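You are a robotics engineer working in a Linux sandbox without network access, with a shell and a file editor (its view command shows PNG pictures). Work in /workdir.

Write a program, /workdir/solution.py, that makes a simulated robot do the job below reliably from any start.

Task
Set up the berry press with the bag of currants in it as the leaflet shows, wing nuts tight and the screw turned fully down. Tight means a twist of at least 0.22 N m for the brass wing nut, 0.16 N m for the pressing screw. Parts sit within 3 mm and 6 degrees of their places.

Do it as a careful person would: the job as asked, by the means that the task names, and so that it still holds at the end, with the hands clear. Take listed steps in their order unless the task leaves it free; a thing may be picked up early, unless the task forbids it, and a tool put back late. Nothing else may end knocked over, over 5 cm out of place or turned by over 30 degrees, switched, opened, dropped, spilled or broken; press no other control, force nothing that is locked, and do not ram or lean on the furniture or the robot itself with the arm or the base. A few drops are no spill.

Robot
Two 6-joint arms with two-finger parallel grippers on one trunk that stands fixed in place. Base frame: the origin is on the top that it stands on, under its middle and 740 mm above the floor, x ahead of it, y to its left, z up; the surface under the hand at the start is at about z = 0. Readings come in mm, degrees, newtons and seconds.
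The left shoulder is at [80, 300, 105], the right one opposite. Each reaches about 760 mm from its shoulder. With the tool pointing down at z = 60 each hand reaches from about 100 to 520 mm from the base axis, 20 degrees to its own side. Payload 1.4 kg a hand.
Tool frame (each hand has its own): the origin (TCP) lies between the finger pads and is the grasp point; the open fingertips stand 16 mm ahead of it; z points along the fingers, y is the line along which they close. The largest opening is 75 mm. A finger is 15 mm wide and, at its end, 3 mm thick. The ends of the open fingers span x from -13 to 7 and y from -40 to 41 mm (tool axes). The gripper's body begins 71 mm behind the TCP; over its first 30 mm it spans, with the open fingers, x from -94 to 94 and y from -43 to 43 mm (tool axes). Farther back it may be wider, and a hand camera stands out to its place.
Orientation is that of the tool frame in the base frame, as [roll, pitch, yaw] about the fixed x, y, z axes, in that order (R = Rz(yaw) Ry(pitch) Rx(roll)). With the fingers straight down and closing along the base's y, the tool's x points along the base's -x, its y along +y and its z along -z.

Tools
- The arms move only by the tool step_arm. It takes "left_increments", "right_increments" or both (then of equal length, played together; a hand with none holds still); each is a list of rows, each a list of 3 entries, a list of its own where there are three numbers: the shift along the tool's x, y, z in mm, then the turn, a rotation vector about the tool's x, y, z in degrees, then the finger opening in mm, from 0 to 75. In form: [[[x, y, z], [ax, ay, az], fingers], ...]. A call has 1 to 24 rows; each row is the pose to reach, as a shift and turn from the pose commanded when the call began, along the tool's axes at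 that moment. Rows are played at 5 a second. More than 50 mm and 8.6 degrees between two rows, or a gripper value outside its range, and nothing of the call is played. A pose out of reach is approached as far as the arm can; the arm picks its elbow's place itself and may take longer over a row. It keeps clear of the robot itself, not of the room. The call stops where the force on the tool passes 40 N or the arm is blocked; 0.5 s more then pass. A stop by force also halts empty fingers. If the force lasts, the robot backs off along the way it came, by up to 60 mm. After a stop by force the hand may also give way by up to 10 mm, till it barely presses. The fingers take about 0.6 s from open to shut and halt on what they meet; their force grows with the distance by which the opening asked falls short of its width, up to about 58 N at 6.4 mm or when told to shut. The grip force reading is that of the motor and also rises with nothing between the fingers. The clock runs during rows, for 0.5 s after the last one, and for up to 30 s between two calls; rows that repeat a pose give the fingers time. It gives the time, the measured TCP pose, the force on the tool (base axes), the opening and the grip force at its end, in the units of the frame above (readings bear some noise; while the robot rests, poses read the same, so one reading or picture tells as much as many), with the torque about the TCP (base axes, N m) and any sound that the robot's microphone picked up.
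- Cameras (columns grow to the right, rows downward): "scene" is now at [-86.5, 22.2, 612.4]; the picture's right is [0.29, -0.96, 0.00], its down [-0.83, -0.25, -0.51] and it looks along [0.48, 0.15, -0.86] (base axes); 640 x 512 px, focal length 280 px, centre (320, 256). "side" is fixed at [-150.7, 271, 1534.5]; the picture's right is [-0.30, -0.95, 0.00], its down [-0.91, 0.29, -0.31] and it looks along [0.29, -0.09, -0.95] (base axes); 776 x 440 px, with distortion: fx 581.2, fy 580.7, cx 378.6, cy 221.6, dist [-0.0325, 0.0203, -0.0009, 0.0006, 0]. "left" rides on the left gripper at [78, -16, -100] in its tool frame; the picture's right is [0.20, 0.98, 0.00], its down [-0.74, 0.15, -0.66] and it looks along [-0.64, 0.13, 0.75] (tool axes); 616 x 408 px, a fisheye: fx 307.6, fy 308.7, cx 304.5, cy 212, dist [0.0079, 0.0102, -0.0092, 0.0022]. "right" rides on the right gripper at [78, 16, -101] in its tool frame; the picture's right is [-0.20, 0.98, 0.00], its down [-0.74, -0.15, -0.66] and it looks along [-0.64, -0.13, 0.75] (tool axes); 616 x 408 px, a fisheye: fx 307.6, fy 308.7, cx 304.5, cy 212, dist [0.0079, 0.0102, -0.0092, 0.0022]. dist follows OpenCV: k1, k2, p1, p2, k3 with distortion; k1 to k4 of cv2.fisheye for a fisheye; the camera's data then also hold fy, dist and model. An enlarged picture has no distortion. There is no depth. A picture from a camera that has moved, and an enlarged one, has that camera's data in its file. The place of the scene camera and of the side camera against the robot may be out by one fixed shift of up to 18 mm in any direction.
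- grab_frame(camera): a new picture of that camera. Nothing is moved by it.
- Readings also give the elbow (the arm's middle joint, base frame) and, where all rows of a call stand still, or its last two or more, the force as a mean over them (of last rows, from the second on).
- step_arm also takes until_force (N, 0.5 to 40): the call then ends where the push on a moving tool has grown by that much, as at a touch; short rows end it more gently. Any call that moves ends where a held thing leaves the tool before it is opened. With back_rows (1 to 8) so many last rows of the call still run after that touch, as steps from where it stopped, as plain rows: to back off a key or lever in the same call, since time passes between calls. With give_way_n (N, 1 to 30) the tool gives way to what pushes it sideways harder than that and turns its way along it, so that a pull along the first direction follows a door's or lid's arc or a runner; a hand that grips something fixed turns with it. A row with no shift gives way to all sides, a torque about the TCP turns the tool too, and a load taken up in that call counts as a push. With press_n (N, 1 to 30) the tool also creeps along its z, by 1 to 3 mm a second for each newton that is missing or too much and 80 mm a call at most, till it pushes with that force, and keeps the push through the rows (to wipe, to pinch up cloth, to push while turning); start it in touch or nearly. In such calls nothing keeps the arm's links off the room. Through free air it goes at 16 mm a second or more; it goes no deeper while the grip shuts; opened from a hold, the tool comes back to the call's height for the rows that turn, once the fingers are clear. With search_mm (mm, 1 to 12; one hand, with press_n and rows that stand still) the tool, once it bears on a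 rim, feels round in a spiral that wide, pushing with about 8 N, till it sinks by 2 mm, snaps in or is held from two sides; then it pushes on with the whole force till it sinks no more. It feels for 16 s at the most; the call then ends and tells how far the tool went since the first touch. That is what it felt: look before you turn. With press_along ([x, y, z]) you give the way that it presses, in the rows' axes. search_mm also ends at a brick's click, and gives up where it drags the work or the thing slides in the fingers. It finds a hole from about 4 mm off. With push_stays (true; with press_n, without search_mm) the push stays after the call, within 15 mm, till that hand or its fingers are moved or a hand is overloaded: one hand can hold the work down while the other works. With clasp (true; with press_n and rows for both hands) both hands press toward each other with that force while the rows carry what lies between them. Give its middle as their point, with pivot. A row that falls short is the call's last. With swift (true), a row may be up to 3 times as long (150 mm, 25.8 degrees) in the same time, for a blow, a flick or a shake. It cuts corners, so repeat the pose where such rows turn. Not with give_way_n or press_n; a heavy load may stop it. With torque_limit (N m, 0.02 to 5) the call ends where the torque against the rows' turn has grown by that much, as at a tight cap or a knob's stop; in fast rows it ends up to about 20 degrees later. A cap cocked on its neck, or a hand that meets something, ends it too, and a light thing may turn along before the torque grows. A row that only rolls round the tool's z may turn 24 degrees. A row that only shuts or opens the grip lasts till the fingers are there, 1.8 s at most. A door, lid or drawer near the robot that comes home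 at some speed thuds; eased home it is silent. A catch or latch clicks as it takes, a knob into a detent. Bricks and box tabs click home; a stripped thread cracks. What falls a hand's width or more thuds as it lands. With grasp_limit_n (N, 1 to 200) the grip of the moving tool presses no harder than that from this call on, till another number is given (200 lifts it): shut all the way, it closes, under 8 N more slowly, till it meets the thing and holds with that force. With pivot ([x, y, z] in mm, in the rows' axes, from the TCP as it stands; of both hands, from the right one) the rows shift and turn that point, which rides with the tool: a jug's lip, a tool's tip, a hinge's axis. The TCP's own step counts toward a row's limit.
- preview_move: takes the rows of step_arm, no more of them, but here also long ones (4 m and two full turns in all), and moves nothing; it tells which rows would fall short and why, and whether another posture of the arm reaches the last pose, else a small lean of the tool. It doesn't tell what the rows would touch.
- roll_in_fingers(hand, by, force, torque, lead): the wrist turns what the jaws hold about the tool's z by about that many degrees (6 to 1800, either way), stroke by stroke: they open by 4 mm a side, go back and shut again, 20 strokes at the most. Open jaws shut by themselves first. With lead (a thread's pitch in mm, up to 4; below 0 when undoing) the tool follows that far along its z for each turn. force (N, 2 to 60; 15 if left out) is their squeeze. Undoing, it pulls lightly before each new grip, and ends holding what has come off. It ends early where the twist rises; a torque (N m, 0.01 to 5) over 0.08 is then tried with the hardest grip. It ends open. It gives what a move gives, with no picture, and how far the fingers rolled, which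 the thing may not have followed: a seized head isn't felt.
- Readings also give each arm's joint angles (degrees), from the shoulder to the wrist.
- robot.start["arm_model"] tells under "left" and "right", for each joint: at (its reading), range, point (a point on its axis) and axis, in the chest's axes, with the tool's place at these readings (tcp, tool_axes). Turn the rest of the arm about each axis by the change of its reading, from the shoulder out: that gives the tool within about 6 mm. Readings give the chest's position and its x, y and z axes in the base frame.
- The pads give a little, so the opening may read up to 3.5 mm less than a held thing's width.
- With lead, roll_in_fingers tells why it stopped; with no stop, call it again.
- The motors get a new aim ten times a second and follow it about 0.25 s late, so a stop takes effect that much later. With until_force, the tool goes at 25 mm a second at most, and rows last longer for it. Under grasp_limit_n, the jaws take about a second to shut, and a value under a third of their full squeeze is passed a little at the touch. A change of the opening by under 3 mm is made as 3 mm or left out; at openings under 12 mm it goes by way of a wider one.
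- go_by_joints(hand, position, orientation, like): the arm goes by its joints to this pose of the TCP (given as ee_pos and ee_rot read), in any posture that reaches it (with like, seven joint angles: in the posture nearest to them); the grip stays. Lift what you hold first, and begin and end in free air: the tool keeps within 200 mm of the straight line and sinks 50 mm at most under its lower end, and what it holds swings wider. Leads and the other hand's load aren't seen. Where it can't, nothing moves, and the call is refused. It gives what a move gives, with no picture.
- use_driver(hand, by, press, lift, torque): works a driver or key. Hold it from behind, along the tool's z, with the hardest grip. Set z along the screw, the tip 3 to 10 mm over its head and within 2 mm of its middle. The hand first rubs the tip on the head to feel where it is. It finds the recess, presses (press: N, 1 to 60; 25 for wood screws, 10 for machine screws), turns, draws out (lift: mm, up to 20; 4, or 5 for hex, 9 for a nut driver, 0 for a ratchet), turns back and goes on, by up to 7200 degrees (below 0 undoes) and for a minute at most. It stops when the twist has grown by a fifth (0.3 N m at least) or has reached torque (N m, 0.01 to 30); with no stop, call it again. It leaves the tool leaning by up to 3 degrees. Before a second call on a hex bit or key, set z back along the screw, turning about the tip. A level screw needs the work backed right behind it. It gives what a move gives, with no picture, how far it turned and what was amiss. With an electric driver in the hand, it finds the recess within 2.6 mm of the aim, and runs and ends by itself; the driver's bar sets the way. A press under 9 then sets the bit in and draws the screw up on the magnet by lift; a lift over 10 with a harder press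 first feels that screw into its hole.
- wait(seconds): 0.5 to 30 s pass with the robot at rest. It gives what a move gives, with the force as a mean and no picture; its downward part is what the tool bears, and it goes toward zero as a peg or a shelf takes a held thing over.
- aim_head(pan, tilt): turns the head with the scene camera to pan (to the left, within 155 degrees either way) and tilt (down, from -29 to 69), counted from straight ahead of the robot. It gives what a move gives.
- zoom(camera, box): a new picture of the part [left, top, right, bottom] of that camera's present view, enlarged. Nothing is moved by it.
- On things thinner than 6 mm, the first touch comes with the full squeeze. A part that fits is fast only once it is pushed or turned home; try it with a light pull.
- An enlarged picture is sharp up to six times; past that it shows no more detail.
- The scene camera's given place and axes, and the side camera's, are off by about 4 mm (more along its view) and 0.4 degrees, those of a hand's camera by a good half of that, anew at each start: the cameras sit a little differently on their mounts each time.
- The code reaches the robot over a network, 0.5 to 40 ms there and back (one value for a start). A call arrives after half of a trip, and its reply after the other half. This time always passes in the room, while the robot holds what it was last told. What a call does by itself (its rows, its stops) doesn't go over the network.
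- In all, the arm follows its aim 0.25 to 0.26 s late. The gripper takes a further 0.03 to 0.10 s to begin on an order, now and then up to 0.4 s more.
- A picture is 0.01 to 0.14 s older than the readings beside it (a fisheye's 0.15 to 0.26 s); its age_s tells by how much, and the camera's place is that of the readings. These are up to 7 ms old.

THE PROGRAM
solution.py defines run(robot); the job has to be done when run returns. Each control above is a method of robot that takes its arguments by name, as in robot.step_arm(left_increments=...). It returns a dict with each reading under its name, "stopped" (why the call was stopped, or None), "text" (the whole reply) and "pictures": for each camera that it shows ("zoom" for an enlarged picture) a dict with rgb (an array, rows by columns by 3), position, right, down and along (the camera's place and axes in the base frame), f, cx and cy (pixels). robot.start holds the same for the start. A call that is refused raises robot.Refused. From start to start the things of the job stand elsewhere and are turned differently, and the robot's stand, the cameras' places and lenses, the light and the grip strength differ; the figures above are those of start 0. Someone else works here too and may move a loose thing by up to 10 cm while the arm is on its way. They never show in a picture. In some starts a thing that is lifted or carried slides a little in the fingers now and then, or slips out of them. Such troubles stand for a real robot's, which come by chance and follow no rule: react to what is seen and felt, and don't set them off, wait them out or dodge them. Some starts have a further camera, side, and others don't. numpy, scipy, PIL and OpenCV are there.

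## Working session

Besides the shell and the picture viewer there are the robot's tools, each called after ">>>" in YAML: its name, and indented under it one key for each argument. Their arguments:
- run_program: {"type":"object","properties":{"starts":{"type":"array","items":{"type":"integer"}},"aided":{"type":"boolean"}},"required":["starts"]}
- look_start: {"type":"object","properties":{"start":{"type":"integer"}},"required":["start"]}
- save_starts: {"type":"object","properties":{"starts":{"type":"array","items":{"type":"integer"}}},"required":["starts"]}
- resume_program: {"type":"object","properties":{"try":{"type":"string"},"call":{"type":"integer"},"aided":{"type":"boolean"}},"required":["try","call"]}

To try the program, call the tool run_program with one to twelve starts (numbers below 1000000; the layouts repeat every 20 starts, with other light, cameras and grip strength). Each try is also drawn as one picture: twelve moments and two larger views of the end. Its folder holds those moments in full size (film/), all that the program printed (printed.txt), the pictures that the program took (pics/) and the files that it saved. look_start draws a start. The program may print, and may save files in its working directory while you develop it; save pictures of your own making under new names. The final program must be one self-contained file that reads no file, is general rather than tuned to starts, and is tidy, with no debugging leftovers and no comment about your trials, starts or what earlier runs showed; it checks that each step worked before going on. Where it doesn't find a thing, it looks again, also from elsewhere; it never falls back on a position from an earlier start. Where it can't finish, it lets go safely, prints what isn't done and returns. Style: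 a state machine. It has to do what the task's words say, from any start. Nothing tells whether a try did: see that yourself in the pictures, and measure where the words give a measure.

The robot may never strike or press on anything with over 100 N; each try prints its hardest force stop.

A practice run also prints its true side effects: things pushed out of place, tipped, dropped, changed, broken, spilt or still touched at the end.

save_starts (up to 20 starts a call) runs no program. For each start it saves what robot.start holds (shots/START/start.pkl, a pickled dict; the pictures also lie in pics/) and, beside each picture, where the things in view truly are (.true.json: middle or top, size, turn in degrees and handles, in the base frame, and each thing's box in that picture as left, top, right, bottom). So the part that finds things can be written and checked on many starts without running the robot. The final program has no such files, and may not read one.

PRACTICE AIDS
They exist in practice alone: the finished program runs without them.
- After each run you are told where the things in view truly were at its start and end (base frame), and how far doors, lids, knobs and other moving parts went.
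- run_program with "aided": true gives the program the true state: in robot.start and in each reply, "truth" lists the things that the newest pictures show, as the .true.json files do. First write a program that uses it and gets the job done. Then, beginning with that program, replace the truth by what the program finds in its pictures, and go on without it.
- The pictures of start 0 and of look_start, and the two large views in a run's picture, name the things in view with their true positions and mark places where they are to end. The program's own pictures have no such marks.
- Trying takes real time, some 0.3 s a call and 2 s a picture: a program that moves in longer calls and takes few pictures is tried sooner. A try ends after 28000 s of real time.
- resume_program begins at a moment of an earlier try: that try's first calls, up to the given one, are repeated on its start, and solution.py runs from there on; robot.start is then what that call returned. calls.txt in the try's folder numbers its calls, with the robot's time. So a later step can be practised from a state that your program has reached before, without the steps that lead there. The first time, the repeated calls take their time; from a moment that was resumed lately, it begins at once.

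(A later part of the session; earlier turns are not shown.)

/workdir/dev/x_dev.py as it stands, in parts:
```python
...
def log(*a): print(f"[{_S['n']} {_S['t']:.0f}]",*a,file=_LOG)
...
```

```bash
cd /workdir/runs; cat > /workdir/dev/tr <<'E'
#!/bin/bash
# compact trace: tr run from to name-regex
awk -v a=$2 -v b=$3 '{n=substr($1,2)+0} n>=a && n<=b' /workdir/runs/$1/log.txt | grep -E "see . ($4)|  > |==|!!" | sed 's/> step_arm />/; s/  */ /g; s/| -*0.0 -*0.0 -*0.0 g/g/; s/ M .* gap/ gap/; s/stopped in row \([0-9]*\) ([a-z ]*): the force on the tool changed.*/STOP\1/; s/ wall.*//; s/see \(.\) \(.*\) \(OK\|NO\) \(q[0-9.]*\).*| \(press\|at\)/=> \1 \2 \3 \4/; s/ @ [-0-9. ]* F/ F/' | awk '/=>/{sub(/^\[[0-9 ]*\]/,""); printf "%s",$0; next}{printf "\n%s",$0}' | cut -c1-${W:-220}; echo
E
chmod +x /workdir/dev/tr; grep -E "== (fit|plan)" 009_start7/log.txt | cut -c1-40 | tr '\n' ' '; /workdir/dev/tr 009_start7 88 142 "half"; /workdir/dev/tr 009_start7 205 245 "bag|disc"
```

```text
[56 81] == plan | grid None  wall 102 [71 110] == fit | grid grid  wall 132 [85 120] == plan | left half grid  wall  [97 141] == fit | left half half 2  wall [112 151] == plan | right half half 2  w [123 168] == fit | right half half 1  wa [144 182] == plan | front pin half 1  wa [156 198] == fit | front pin pin 2  wall [166 209] == plan | back pin pin 2  wall [177 224] == fit | back pin pin 1  wall  [192 237] == plan | bag pin 1  wall 330 [203 253] == fit | bag bag  wall 348 [219 269] == plan | disc bag  wall 382 [230 284] == fit | disc disc  wall 404 [242 295] == plan | yoke disc  wall 422 [254 312] == fit | yoke yoke  wall 445 [268 323] == plan | left nut yoke  wall  
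[88 126] >r 5r 2.8 -2.3 23.9 | 0.1 -0.1 0.2 g22 F -1.5 -2.3 -0.4 gap 22.1 0.1  => r half 2 OK q0.81 265.4 97.8 0.0
[90 128] >r 4r 2.8 0.2 16.9 | 0.1 -0.0 0.0 g22 F 1.5 1.4 1.2 gap 22.1 0.1  => r half 2 OK q0.79 265.3 97.8 0.0
[92 130] >r 3r -0.0 0.0 0.0 g0 grasp_limit_n=40 F -1.6 -1.3 0.3 gap 6.4 34.1 
[93 131] >r 4r -9.6 0.8 -23.0 g0 F -2.2 -2.2 -3.9 gap 6.4 33.8  => r half 2 OK q0.82 265.1 95.4 22.6
[94 131] == carry | left half half 2
[95 139] >r 24r 168.1 135.8 -162.5 | 59.6 -6.6 144.8 g0 F -1.6 -0.8 -1.8 gap 6.4 33.9 
[96 141] >r 5r -57.9 36.8 71.8 | 8.7 -2.8 10.2 g0 F -2.0 -1.2 -3.1 gap 6.4 33.4  => r half 2 OK q0.80 -4.0 7.8 68.9 0.3 -0.2 90.6
[97 141] == fit | left half half 2
[98 143] >r 5r 2.0 -1.6 20.7 | 0.4 -0.4 0.6 g0 F 2.8 1.7 -0.8 gap 6.4 33.8  => r half 2 OK q0.77 1.6 2.9 48.5 0.2 -0.3 89.5
[100 144] >r 2r 1.1 -0.9 -1.3 | -0.0 -0.1 -0.7 g0 F 0.3 -0.4 -3.4 gap 6.4 34.2  => r half 2 OK q0.77 1.3 3.8 48.7 -0.3 -0.0 89.7
[102 145] >r 2r 0.8 -0.7 -0.7 | -0.2 0.3 -0.4 g0 F 4.8 2.3 -0.6 gap 6.4 33.4  => r half 2 OK q0.77 1.6 2.0 49.6 -0.2 -0.1 89.8
[104 146] >r 2r 1.1 -0.2 -0.4 | -0.0 0.2 -0.2 g0 F 2.0 1.6 -0.3 gap 6.4 33.8  => r half 2 OK q0.77 -0.2 1.8 49.2 -0.1 -0.0 90.0
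[106 148] >r 4r 3.6 -1.2 11.8 | 0.0 0.1 -0.0 g0 F 1.3 1.4 0.8 gap 6.4 33.9  => r half 2 OK q0.77 -0.6 -0.9 37.3 0.0 0.2 90.2
[108 149] >r 2r -0.3 0.7 1.1 | -0.1 -0.1 0.3 g0 F 0.5 0.0 -0.3 gap 6.4 33.9  => r half 2 OK q0.76 0.1 -0.1 37.5 -0.1 -0.0 90.3
[109 149] == release | left half half 2
[110 150] >r 1r 0.0 0.0 0.0 g22 F 3.2 1.3 0.9 gap 22.4 0.0 
[111 151] >r 5r -8.7 -0.9 -39.0 g22 F -2.2 -0.9 -1.5 gap 22.4 0.1  => r half 2 OK q0.77 0.3 0.9 36.3 -0.2 -0.2 91.0
[112 151] == plan | right half half 2
[112 151] == approach | right half half 1 right lean 16 w6.4 cost 1.1 final True
[113 155] >r 15r 150.1 -66.9 -25.8 | -32.9 6.9 -91.6 g22 F 2.1 0.9 1.9 gap 22.4 0.0  => r half 1 OK q0.81 164.9 -131.4 0.0
[114 155] == grasp | right half half 1
[115 157] >r 4r 3.8 2.5 23.1 | -0.3 -0.6 -0.2 g22 F 0.3 0.1 1.7 gap 22.4 0.1  => r half 1 OK q0.78 165.2 -131.3 0.0
[117 158] >r 4r 0.6 -1.1 16.8 | 0.1 -0.2 0.4 g22 F 2.3 1.5 1.1 gap 22.4 0.0  => r half 1 OK q0.78 165.2 -131.4 0.0
[119 160] >r 3r -0.0 -0.0 0.0 g0 grasp_limit_n=40 F -2.4 -1.8 0.6 gap 6.7 49.2 
[120 161] >r 4r -6.6 0.1 -24.1 g0 F -1.9 -0.1 -2.9 gap 6.7 49.0  => r half 1 OK q0.79 166.9 -130.7 25.0
[121 161] == carry | right half half 1
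[122 168] >r 23r 48.1 -213.9 -54.3 | 7.8 0.4 28.9 g0 F -0.4 1.0 -1.3 gap 6.7 49.4  => r half 1 OK q0.75 -1.4 -17.2 64.6 -0.2 -0.1 -89.1 => r half 2 OK q0.78 0.2 -0.0 36.3 -0.1 -0.2 90.8
[123 168] == fit | right half half 1
[124 170] >r 6r 6.6 -3.4 24.4 | -0.1 -0.2 0.2 g0 F 2.8 0.3 -0.4 gap 6.7 48.8  => r half 1 OK q0.75 0.4 -19.8 37.8 -0.2 0.2 -89.3 => r half 2 OK q0.73 0.1 -0.2 36.1 -0.1 -0.1 90.8
[126 171] >r 2r -0.2 0.5 -1.4 | 0.1 -0.4 -0.1 g0 F -1.6 1.5 -3.0 gap 6.7 49.1  => r half 1 OK q0.75 0.9 -20.2 38.1 -0.2 0.1 -89.2 => r half 2 OK q0.74 0.0 -0.2 36.0 -0.1 -0.0 90.9
[128 172] >r 2r 0.2 1.5 -0.7 | 0.1 -0.3 -0.1 g0 F 4.0 -0.8 -0.1 gap 6.7 49.1  => r half 1 OK q0.75 -0.4 -18.9 38.3 0.1 -0.2 -88.9 => r half 2 OK q0.75 0.1 -0.2 36.0 -0.1 0.0 90.9
[130 173] >r 2r -0.8 0.4 2.2 | -0.1 0.1 0.1 g0 F 0.5 0.2 -0.9 gap 6.7 49.3  => r half 1 OK q0.74 -0.3 -18.3 37.7 0.4 0.1 -89.0 => r half 2 OK q0.74 0.1 -0.2 36.0 -0.1 0.0 90.9
[132 175] >r 2r -0.9 -0.0 1.4 | 0.2 0.3 0.1 g0 F -0.9 0.0 -0.4 gap 6.7 48.7  => r half 1 OK q0.76 1.1 -17.1 37.0 0.3 0.0 -88.7 => r half 2 OK q0.74 0.1 -0.2 36.0 -0.1 0.0 90.9
[134 176] >r 2r 0.9 -0.4 0.3 | 0.2 0.2 0.4 g0 F -2.1 0.0 -1.9 gap 6.7 49.1  => r half 1 OK q0.76 0.4 -17.8 36.4 0.1 0.3 -89.0 => r half 2 OK q0.73 -0.0 -0.3 36.0 -0.1 0.0 90.8
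[136 177] >r 4r -8.1 15.1 2.0 | 0.4 0.0 0.1 g0 F 2.5 -0.9 -0.8 gap 6.7 49.5  => r half 1 OK q0.74 0.7 -0.8 37.1 -0.1 -0.1 -89.2 => r half 2 OK q0.72 -0.1 -0.2 36.0 -0.1 0.0 90.8
[138 178] >r 2r 0.4 1.4 0.4 | -0.2 -0.1 -0.1 g0 F 3.2 -2.0 2.0 gap 6.7 48.9  => r half 1 OK q0.74 0.9 -0.9 36.4 -0.3 -0.4 -89.3 => r half 2 OK q0.72 -0.0 -0.2 35.9 -0.1 0.0 90.8
[140 180] >r 2r 0.6 0.8 0.1 | -0.4 -0.2 0.0 g0 F -0.6 -0.2 0.2 gap 6.7 48.8  => r half 1 OK q0.76 0.4 -0.9 36.2 0.3 -0.1 -89.4 => r half 2 OK q0.76 0.0 -0.2 35.9 -0.1 0.0 90.7
[141 180] == release | right half half 1
[142 181] >r 1r -0.0 0.0 0.0 g22 F -0.9 -0.3 -1.4 gap 22.7 0.0 

 => r bag OK q0.54 -6.7 0.9 129.3 0.5 0.5 16.0
[206 256] >r 2r -4.5 -1.9 2.6 | 0.1 -0.5 -0.6 g0 F -3.3 1.5 -5.3 gap 17.6 16.7  => r bag NO q0.41 -3.0 -0.4 129.4 0.2 0.5 16.1
[208 257] >r 2r -2.0 -1.2 0.1 | 0.2 -0.5 -0.1 g0 F -2.3 0.8 -5.8 gap 17.6 17.2  => r bag OK q0.58 -0.8 -2.2 131.0 -0.1 -0.0 16.2
[210 258] >r 2r -0.1 0.6 0.2 | -0.0 -0.0 0.2 g0 F 1.9 1.3 -1.6 gap 17.6 17.1  => r bag OK q0.56 -0.0 -1.4 131.2 -0.1 -0.3 16.0
[212 261] >r 13r 36.7 1.4 26.5 g0 until_force=10 F 2.6 -0.6 -0.5 gap 17.6 16.9  => r bag OK q0.45 -2.3 0.5 86.5 -0.3 3.2 16.4
[214 264] >r 12r 30.8 -0.4 27.0 g0 until_force=10 F -2.2 0.7 2.7 gap 17.6 17.5 
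[215 264] see r bag NO | on right 0.4 -0.2 8.8 0.8 7.6 -1.3 | press 4.6 0.3 50.1 -0.3 2.3 16.1
[215 264] == release | bag bag
[216 266] >r 3r 10.4 2.3 6.3 | -1.0 0.4 1.1 g0 F -13.5 -2.6 14.9 gap 17.6 16.7 
[217 268] >r 1r 0.0 0.0 0.0 g37 F 0.0 0.1 -0.5 gap 36.5 0.1 
[218 269] >r 5r -16.8 -0.2 -36.5 g37 F 0.1 0.9 -2.4 gap 36.5 0.0 
[219 269] see r bag NO | on press 10.8 3.7 0.0 0.0 0.0 1.0 | press 10.8 3.7 45.8 0.0 0.0 16.0
[219 269] == plan | disc bag
[219 269] == approach | disc disc right lean 16 w35.6 cost 0.7 final True
[220 273] >r 16r 155.9 -86.6 -96.2 | 47.3 31.7 63.1 g52 F -0.6 0.0 0.1 gap 51.5 0.0  => r disc OK q0.78 199.0 -388.8 0.0
[221 273] == grasp | disc disc
[222 275] >r 5r 4.8 -0.6 24.7 | -0.0 0.7 0.5 g52 F 1.5 1.4 1.6 gap 51.5 0.0  => r disc OK q0.79 198.9 -389.1 0.0
[224 276] >r 4r 1.5 2.0 16.5 | -0.1 -0.7 -0.3 g52 F 1.6 -1.7 1.2 gap 51.5 0.1  => r disc OK q0.75 199.1 -389.0 0.0
[226 278] >r 3r 0.0 0.0 0.0 g0 grasp_limit_n=30 F -1.5 1.4 1.2 gap 37.8 27.8 
[227 280] >r 4r -6.7 -0.3 -24.2 g0 F 0.9 0.8 -6.6 gap 37.8 27.7  => r disc OK q0.67 195.7 -388.0 22.8
[228 280] == carry | disc disc
[229 284] >r 15r 11.4 193.4 -136.9 | -20.8 -0.5 -73.8 g0 F -3.9 0.2 -6.6 gap 37.8 28.3  => r disc OK q0.70 -2.5 -0.9 150.9 -0.6 0.4 17.2
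[230 284] == fit | disc disc
[231 286] >r 5r 2.0 -0.0 20.1 | -0.7 -0.6 0.0 g0 F 3.2 0.9 -3.3 gap 37.8 28.3  => r disc OK q0.67 1.3 -1.2 127.8 -0.2 0.4 17.1
[233 287] >r 2r -0.3 0.1 -3.1 | -0.3 -0.5 0.0 g0 F 3.5 1.5 -3.4 gap 37.8 27.7  => r disc OK q0.68 0.7 0.2 131.0 0.0 -0.3 17.5
[235 289] >r 5r 4.3 -0.5 14.6 g0 until_force=10 F 3.9 0.7 -3.5 gap 37.8 27.6  => r disc OK q0.68 -0.8 -0.5 117.3 0.1 -0.6 17.3
[237 291] >r 6r 3.2 -0.0 16.2 g0 until_force=10 F 0.7 -0.1 -3.9 gap 37.8 28.0  => r disc OK q0.61 0.3 -0.6 101.2 0.0 -0.8 17.4
[238 291] == release | disc disc
[239 292] >r 3r 1.9 -0.6 -0.5 | 0.6 0.6 -0.2 g0 F 2.1 -0.1 -3.5 gap 37.8 28.0 
[240 293] >r 1r 0.0 0.0 0.0 g52 F 0.8 -0.3 0.9 gap 51.8 0.0 
[241 295] >r 5r -4.9 -0.0 -39.7 g52 F -0.1 -0.7 -1.9 gap 51.8 0.0  => r disc OK q0.69 -1.5 -1.6 100.1 -0.2 -1.6 17.3
[242 295] == plan | yoke disc
[242 295] == approach | yoke yoke right lean 32 w33.8 cost 3.9 final True
[243 299] >r 15r -7.2 -423.4 117.8 | 36.6 -12.7 82.3 g52 F -6.5 3.6 -2.5 gap 51.8 0.0 
[244 299] == grasp | yoke yoke
[245 301] >r 5r 8.7 0.1 27.6 | 0.4 -0.1 -0.0 g52 F 4.4 -2.7 1.1 gap 51.8 0.1 
```

```bash
cd /workdir; ls; ls dev dev/src; wc -l dev/src/*.py dev/x_*.py; cat dev/cfg.json; cat dev/src/a_geometry.py dev/src/b_shapes.py
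```

```text
dev
m.png
m0.png
m1.png
pics
runs
shots
solution.py
start0
dev:
build.py
c1.py
c10.py
c11.py
c2.py
c3.py
c4.py
c5.py
c6.py
c7.py
c8.py
c9.py
calcore.py
calposes.pkl
calshapes.py
cfg.json
col.pkl
k0.py
k1.py
kin.py
lg
o1.txt
o2.txt
offl.py
offl2.py
old_helpers.py
ov.py
p_bag.json
p_base.json
p_disc.json
p_grid.json
p_half.json
p_holder.json
p_nut.json
p_pin.json
p_screw.json
p_yoke.json
sheet.py
sol.py
src
t1.py
t2.py
t3.py
t4.py
t5.py
t6.py
t7.py
t8.py
t9.py
tr
x_collect.py
x_dev.py
x_exp.py

dev/src:
a_geometry.py
b_shapes.py
c_vision.py
d_belief.py
e_planner.py
f_rig.py
g_eyes.py
h_places.py
i_job.py
  173 dev/src/a_geometry.py
  195 dev/src/b_shapes.py
  309 dev/src/c_vision.py
  136 dev/src/d_belief.py
  259 dev/src/e_planner.py
  128 dev/src/f_rig.py
  136 dev/src/g_eyes.py
   56 dev/src/h_places.py
  199 dev/src/i_job.py
   16 dev/x_collect.py
   79 dev/x_dev.py
   13 dev/x_exp.py
 1699 total
{"draw":1,"stop":8,"state":"exp","states":["calibrate","plan","approach","grasp","carry","fit","release","hunt","search"]}
"""Set up the berry press with its bag of currants, in the order of the leaflet.

The things are found by matching models of their edges to the cameras' pictures. One Kalman
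filter holds their places together with the errors of both arms and of the cameras. A planner
picks the hand, the grasp and the way, and a state machine works through the leaflet and checks
each step before it goes on. Lengths are in mm and angles in degrees.
"""
import itertools
from dataclasses import dataclass
from functools import cache, cached_property

import cv2
import numpy as np
from scipy.spatial import ConvexHull, cKDTree
from scipy.spatial.transform import Rotation

# ---------------------------------------------------------------------------------- poses

X, Y, Z = range(3)
HERE = np.eye(4)


def shift(x=0.0, y=0.0, z=0.0):
    x, y, z = np.broadcast_arrays(x, y, z)
    pose = np.zeros(x.shape + (4, 4)) + HERE
    pose[..., :3, 3] = np.stack([x, y, z], -1)
    return pose


def turn(axis, degrees):
    angle = np.radians(degrees)
    pose = np.zeros(np.shape(angle) + (4, 4)) + HERE
    i, j = (axis + 1) % 3, (axis + 2) % 3
    pose[..., i, i] = pose[..., j, j] = np.cos(angle)
    pose[..., j, i] = np.sin(angle)
    pose[..., i, j] = -pose[..., j, i]
    return pose


def twist(vector):
    """The pose of six numbers: a shift and a rotation vector."""
    vector = np.asarray(vector, float)
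    pose = shift(vector[..., 0], vector[..., 1], vector[..., 2])
    rotation = Rotation.from_rotvec(np.radians(vector[..., 3:]).reshape(-1, 3))
    pose[..., :3, :3] = rotation.as_matrix().reshape(vector.shape[:-1] + (3, 3))
    return pose


def untwist(pose):
    rotation = Rotation.from_matrix(pose[..., :3, :3].reshape(-1, 3, 3)).as_rotvec()
    return np.concatenate([pose[..., :3, 3], np.degrees(rotation).reshape(pose.shape[:-2] + (3,))], -1)


def inv(pose):
    result = np.zeros(pose.shape) + HERE
    result[..., :3, :3] = pose[..., :3, :3].swapaxes(-1, -2)
    result[..., :3, 3:] = -result[..., :3, :3] @ pose[..., :3, 3:]
    return result


def apply(pose, points):
    return np.asarray(points, float) @ pose[..., :3, :3].swapaxes(-1, -2) + pose[..., None, :3, 3]


def norm(vectors):
    return np.linalg.norm(vectors, axis=-1)


def wrap(angle, period=360):
    return (angle + period / 2) % period - period / 2


def yaw_of(pose):
    return np.degrees(np.arctan2(pose[..., 1, 0], pose[..., 0, 0]))


def tilt_of(pose):
    return np.degrees(np.arccos(np.clip(pose[..., 2, 2], -1, 1)))


# ---------------------------------------------------------------------------------- the arms

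SIDE = {"left": 1, "right": -1}
LOWEST = np.array([-148, -88, 2, -88, -88, -118.0])
HIGHEST = np.array([148, 118, 175, 88, 88, 118.0])
UPPER_ARM, FOREARM, FOREARM_RISE, WRIST = 264, 245, 60, 74
DOWN = turn(Y, 180)
FLANGE_TO_TOOL = shift(-44, 0, -166.3) @ DOWN
FINGERTIP = 15.5
JOINT_AXES = (Z, Y, Y, Y, X, Z)
LINK_WEIGHTS = ((1, 12.8, (0, 0, 132)), (2, 9.8, (122, 0, 55)), (3, 4.5, (20, 0, -60)),
                (4, 3.4, (0, 0, -10)), (5, 6.9, (0, 0, -70)))


def shoulder(hand):
    return shift(60, 300 * SIDE[hand], 105)


def links(base, joints):
    """The frames of the six links and of the tool."""
    offsets = (HERE, shift(20), shift(z=UPPER_ARM), shift(FOREARM, 0, FOREARM_RISE), shift(z=-WRIST), HERE)
    frames, frame = [], base
    for i, zero in enumerate((0, 0, 90, 90, 0, 0)):
        frame = frame @ offsets[i] @ turn(JOINT_AXES[i], joints[..., i] - zero)
        frames.append(frame)
    return frames + [frame @ FLANGE_TO_TOOL]


def solve(base, tool):
    """The joint angles that put the tool at a pose; NaN where it is too far."""
    flange = inv(base) @ tool @ inv(FLANGE_TO_TOOL)
    wrist = flange[..., :3, 3]
    swing = np.degrees(np.arctan2(wrist[..., 1], wrist[..., 0]))
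    rest = turn(Z, -swing) @ flange
    pitch = np.arctan2(rest[..., 0, 2], rest[..., 2, 2])
    out = norm(wrist[..., :2]) - 20 + WRIST * np.sin(pitch)
    up = wrist[..., 2] + WRIST * np.cos(pitch)
    forearm = np.hypot(FOREARM, FOREARM_RISE)
    cosine = (out ** 2 + up ** 2 - UPPER_ARM ** 2 - forearm ** 2) / (2 * UPPER_ARM * forearm)
    bend = np.arccos(np.where(abs(cosine) < 1, cosine, np.nan))
    lift = np.degrees(np.arctan2(out, up) - np.arctan2(forearm * np.sin(bend), UPPER_ARM + forearm * np.cos(bend)))
    elbow = np.degrees(bend + np.arctan2(FOREARM_RISE, FOREARM))
    return np.stack([swing, lift, elbow, np.degrees(pitch) + 180 - lift - elbow,
                     -np.degrees(np.arcsin(np.clip(rest[..., 1, 2], -1, 1))),
                     np.degrees(np.arctan2(rest[..., 1, 0], rest[..., 1, 1]))], -1)


def joint_room(joints):
    """Degrees left to the nearest joint limit, an all but straight elbow counting as one."""
    room = np.minimum((np.minimum(joints - LOWEST, HIGHEST - joints)).min(-1), joints[..., 2] - 30)
    return np.nan_to_num(room, nan=-90)


def gravity_torques(joints):
    frames = links(HERE, joints)
    torques = np.zeros(joints.shape)
    for link, weight, centre in LINK_WEIGHTS:
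        point = apply(frames[link], [centre])[..., 0, :]
        for j in range(1, min(link, 4) + 1):
            lever, axis = point - frames[j][..., :3, 3], frames[j][..., :3, JOINT_AXES[j]]
            torques[..., j] += weight / 1000 * (axis[..., 1] * lever[..., 0] - axis[..., 0] * lever[..., 1])
    return torques


def camera_mount(hand):
    return np.array([78.0, -16 * SIDE[hand], -100])


@cache
def arm_balls(hand, gap):
    """Balls that cover an arm: for each link, rows of x, y, z and radius."""
    def chain(start, end, count):
        return np.linspace(start, end, count)

    tool = [chain((-44, 0, -166, 34), (-44, 0, -100, 34), 4), chain((-30, 0, -125, 10), (*camera_mount(hand), 10), 8),
            [(*camera_mount(hand), 19)]]
    tool += [chain((x, -36, -80, 15), (x, 36, -80, 15), 5) for x in (-80, -56, -32, -8)]
    for side in (1, -1):
        for z, back, radius, count in ((13.5, -5, 2, 4), (8, -9, 2.5, 4), (1, -14, 3.5, 4), (-8, -20, 5, 4),
                                       (-20, -30, 7, 4), (-35, -42, 9.5, 4), (-52, -52, 12, 4), (-68, -62, 14, 4)):
            y = side * (gap / 2 + radius)
            tool.append(chain((10 - radius, y, z, radius), (back, y, z, radius), count))
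    return {0: chain((0, 0, -70, 48), (10, 0, 0, 52), 3), 1: chain((0, 0, 40, 44), (0, 0, UPPER_ARM, 48), 7),
            2: chain((20, 0, 50, 44), (FOREARM, 0, FOREARM_RISE, 42), 7),
            3: np.array([(0, 0, -40, 42), (55, 0, -70, 38), (55, 0, -35, 38)]), 6: np.vstack(tool)}


def balls_at(hand, gap, frames, first_link=0):
    """The centres and radii of an arm's balls, the tool's coming last."""
    balls = {link: rows for link, rows in arm_balls(hand, round(gap)).items() if link >= first_link}
    centres = np.concatenate([apply(frames[link], rows[:, :3]) for link, rows in balls.items()], -2)
    return centres, np.concatenate([rows[:, 3] for rows in balls.values()])


# ---------------------------------------------------------------------------------- shapes


def lathe(profile, pose=HERE, sides=24, arc=None):
    """A solid turned about z from a profile of (radius, z) corners, listed anticlockwise."""
    profile = np.array(profile, float)
    count = len(profile)
    angles = np.radians(np.linspace(*arc, sides + 1) if arc else np.arange(sides) * 360 / sides)
    radii = np.maximum(profile[:, 0] * 2 / (1 + np.cos((angles[1] - angles[0]) / 2)), 1e-4)
    corners = np.stack([np.outer(np.cos(angles), radii), np.outer(np.sin(angles), radii),
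                        np.tile(profile[:, 1], (len(angles), 1))], -1).reshape(-1, 3)
    faces = []
    for i, j in itertools.product(range(sides), range(count)):
        a, b, k = i * count, (i + 1) % len(angles) * count, (j + 1) % count
        faces += [(a + j, b + j, b + k), (a + j, b + k, a + k)]
    if arc:
        last = sides * count
        for j in range(1, count - 1):
            faces += [(0, j, j + 1), (last, last + j + 1, last + j)]
    return apply(pose, corners), np.array(faces)


def tube(inner, outer, bottom, top, pose=HERE, sides=24, arc=None):
    return lathe([(inner, bottom), (outer, bottom), (outer, top), (inner, top)], pose, sides, arc)


def hull(corners, pose=HERE):
    corners = np.array(corners, float)
    shell = ConvexHull(corners)
    faces = shell.simplices.copy()
    a, b, c = corners[faces].swapaxes(0, 1)
    inward = (np.cross(b - a, c - a) * shell.equations[:, :3]).sum(1) < 0
    faces[inward] = faces[inward, ::-1]
    return apply(pose, corners), faces


def box(xs, ys, zs, pose=HERE):
    return hull(list(itertools.product(xs, ys, zs)), pose)


def ball(radius, pose):
    return lathe([(radius * np.sin(a), -radius * np.cos(a)) for a in np.linspace(0, np.pi, 10)], pose, 18)


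class Shape:
    """A triangle mesh of solids, with the edges that can show in a picture."""

    def __init__(self, solids):
        starts = np.cumsum([0] + [len(corners) for corners, _ in solids])
        self.corners = np.vstack([corners for corners, _ in solids])
        faces = np.vstack([faces + start for (_, faces), start in zip(solids, starts)])
        a, b, c = self.corners[faces].swapaxes(0, 1)
        normals = np.cross(b - a, c - a)
        real = norm(normals) > 5e-3
        self.faces, self.areas = faces[real], norm(normals[real]) / 2
        self.normals = normals[real] / (2 * self.areas[:, None])
        self.centre = (self.corners.min(0) + self.corners.max(0)) / 2
        self.radius = norm(self.corners - self.centre).max()

    @cached_property
    def edges(self):
        """Rows of two corners, the two faces that meet there, and whether they meet sharply."""
        meeting = {}
        for index, face in enumerate(self.faces.tolist()):
            for pair in itertools.combinations(sorted(face), 2):
                meeting.setdefault(pair, []).append(index)
        edges = np.array([(*pair, *faces) for pair, faces in meeting.items() if len(faces) == 2])
        cosine = (self.normals[edges[:, 2]] * self.normals[edges[:, 3]]).sum(1)
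        return np.c_[edges, cosine < 0.85][cosine < 0.9995]

    @cache
    def cloud(self, spacing):
        """Points spread over the surface."""
        random = np.random.default_rng(0)
        count = int(6 * self.areas.sum() / spacing ** 2) + 50
        faces = self.faces[random.choice(len(self.faces), count, p=self.areas / self.areas.sum())]
        points = (self.corners[faces] * random.dirichlet((1, 1, 1), count)[..., None]).sum(1)
        return points[np.unique(np.round(points / spacing), axis=0, return_index=True)[1]]


POST_SPACING, POST_TOP, POST_SHOULDER = 100, 176.2, 143.9
TRAY_FLOOR, RECESS_FLOOR = 35.2, 29.6
LUG_SPACING, TOP_LUG = 71.7, 79.2
GRID_HEIGHT, HALF_HEIGHT, PIN_SHAFT, YOKE_EYE, YOKE_HUB = 16, 90, 62.6, 14, 18
HOLDER_TOP, HOLDER_FLOOR = 40, 6
PIN_HOLES, SCREW_HOLE = (shift(28, -38), shift(-28, -38)), shift(0, 29)
BAR_HEIGHT = 77.1


def press_solids():
    solids = [box((-58.5, 58.5), (-121.2, 121.2), (1, 9.7)),
              lathe([(0, 27.6), (55, 27.6), (55, 32.5), (84.9, 32.5), (84.9, TRAY_FLOOR), (52.8, TRAY_FLOOR),
                     (52.8, RECESS_FLOOR), (0, RECESS_FLOOR)], sides=56),
              tube(82.9, 86.8, 32.3, 50.4, sides=52, arc=(-170.1, 170.1)),
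              box((-115, -80), (-16.6, 16.6), (32.6, 35.1))]
    for side in (1, -1):
        solids += [box((-115, -82.9), (14.2 * side, 16.6 * side), (35.1, 47.3)),
                   lathe([(0, 9.7), (12.8, 9.7), (12.8, 41.3), (8.8, 41.3), (8.8, POST_SHOULDER), (5.8, POST_SHOULDER),
                          (5.8, POST_TOP), (0, POST_TOP)], shift(0, side * POST_SPACING))]
        solids += [tube(0, 3.3, 9.6, 10.6, shift(x, side * 108), 12) for x in (46, -46)]
    return solids


def grid_solids():
    slats = [box((x - 5.3, x + 5.3), (-length, length), (0.2, GRID_HEIGHT - 0.2))
             for x, length in ((0, 45), (29, 33.4), (-29, 33.4))]
    return [tube(42.7, 51.4, 0, GRID_HEIGHT, sides=48)] + slats


def half_solids():
    solids = [box((53, 59.4), (-9.6, 9.6), (0, HALF_HEIGHT), turn(Z, 22.26 * (k - 3.5))) for k in range(8)]
    for band in (24, 60.1):
        solids.append(tube(60, 61.7, band, band + 19.1, sides=24, arc=(-88.8, 88.8)))
        for side, lug in ((-1, band - 0.2), (1, band + 10)):
            solids += [tube(5.2, 7.9, lug, lug + 9.1, shift(0, side * LUG_SPACING), 16),
                       box((5.9, 8.8), (side * 60, side * 69.7), (lug + 0.1, lug + 9))]
    return solids


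def yoke_solids():
    solids = [tube(8.5, 16.9, 0, YOKE_HUB, sides=32)]
    for end in turn(Z, [0, 180]):
        solids += [tube(6.4, 13.9, 0, YOKE_EYE, end @ shift(0, POST_SPACING), 32),
                   box((-8.4, 8.4), (12.9, 90), (0.1, 13.5), end)]
    return solids


def nut_solids():
    wing = [(x, y, z) for x, z in ((9, 0.5), (20.9, 11.9), (20.5, 19.5), (15.3, 22), (9, 11.5)) for y in (-2.2, 2.2)]
    return [tube(6.1, 10.5, 0, 12)] + [hull(wing, end) for end in turn(Z, [0, 180])]


def screw_solids():
    return [lathe([(0, 0), (5.3, 0), (6.7, 1.4), (6.7, 68.1), (11.9, 68.1), (11.9, 86), (0, 86)]),
            tube(0, 5.9, -52.4, 52.4, shift(z=BAR_HEIGHT) @ turn(Y, 90)),
            ball(8.2, shift(52.4, 0, BAR_HEIGHT)), ball(8.2, shift(-52.4, 0, BAR_HEIGHT))]


def holder_solids():
    holes = [tube(0, radius, HOLDER_TOP - 0.2, HOLDER_TOP + 0.1, hole)
             for radius, hole in ((8.5, SCREW_HOLE), (4.35, PIN_HOLES[0]), (4.35, PIN_HOLES[1]))]
    return [box((-41.7, 41.7), (-54.7, 54.7), (0, HOLDER_TOP))] + holes


def foot_solids():
    outline = [(sx * x, sy * y, z) for x, y in ((35.2, 93.5), (29, 99.7))
               for sx in (1, -1) for sy in (1, -1) for z in (-0.1, 0)]
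    return [hull(outline)] + [tube(0, 2.8, -0.05, 0.05, shift(x, y), 12) for x in (20, -20) for y in (50, 90, -50, -90)]


@cache
def gripper_shape(gap):
    """The fingers and the gripper's body, a little larger than they are."""
    finger = [(12, -1, 18), (-9, -1, 18), (11, 5, 18), (-9, 5, 18), (11, 22, -42), (-55, 24, -42), (-64, -1, -45),
              (11, -1, -68), (11, 31, -68), (-70, 31, -68), (-70, -1, -68)]
    return Shape([hull((np.array(finger) + (0, gap / 2, 0)) * (1, side, 1)) for side in (1, -1)]
                 + [box((-90, 16), (-65, 65), (-100, -64))])


@dataclass(frozen=True, eq=False)
class Kind:
    """A sort of thing: its shape, colour, turn that leaves it the same (0: any) and ways to lie on the table."""
    shape: Shape
    colour: str
    period: int
    rests: tuple = (HERE,)


KINDS = {
    "press": Kind(Shape(press_solids()), "green", 360),
    "grid": Kind(Shape(grid_solids()), None, 180),
    "half": Kind(Shape(half_solids()), "dark", 360),
    "pin": Kind(Shape([lathe([(0, 0), (3.5, 0), (3.5, PIN_SHAFT), (7.4, PIN_SHAFT), (7.4, 80.5), (6, 82), (0, 82)])]),
                None, 0, ()),
    "bag": Kind(Shape([lathe([(0, 0), (44.9, 0), (46, 10), (46, 47.8), (7.2, 55.8), (9.2, 73), (0, 73)], sides=48)]),
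                "purple", 0),
    "disc": Kind(Shape([lathe([(0, 0), (51.4, 0), (51.4, 6.1), (17.8, 6.1), (17.8, 28), (0, 28)], sides=48)]),
                 "green", 0),
    "yoke": Kind(Shape(yoke_solids()), "green", 180),
    "nut": Kind(Shape(nut_solids()), "brass", 180),
    "screw": Kind(Shape(screw_solids()), "steel", 180, (shift(z=6.6) @ turn(X, 86),)),
    "holder": Kind(Shape(holder_solids()), None, 360),
    "foot": Kind(Shape(foot_solids()), "steel", 180),
    "leaflet": Kind(Shape([hull([(x, y, z) for x, z in ((0, 0), (3, 0), (140, 265), (143, 264)) for y in (-210, 210)])]),
                    "pale", 360),
    "basin": Kind(Shape([lathe([(0, 0), (58, 0), (80, 20), (95, 50), (105, 86), (0, 86)], sides=40)]), "pale", 0),
}
MAST = Shape([tube(0, 50, 0, 15), hull([(x - z * 0.29, y, z) for x in (-28, 28) for y in (-28, 28) for z in (0, 480)])])


def kind_of(name):
    """Things are named by their kind, and with a number where there are two."""
    return KINDS[name.split()[0]]
```

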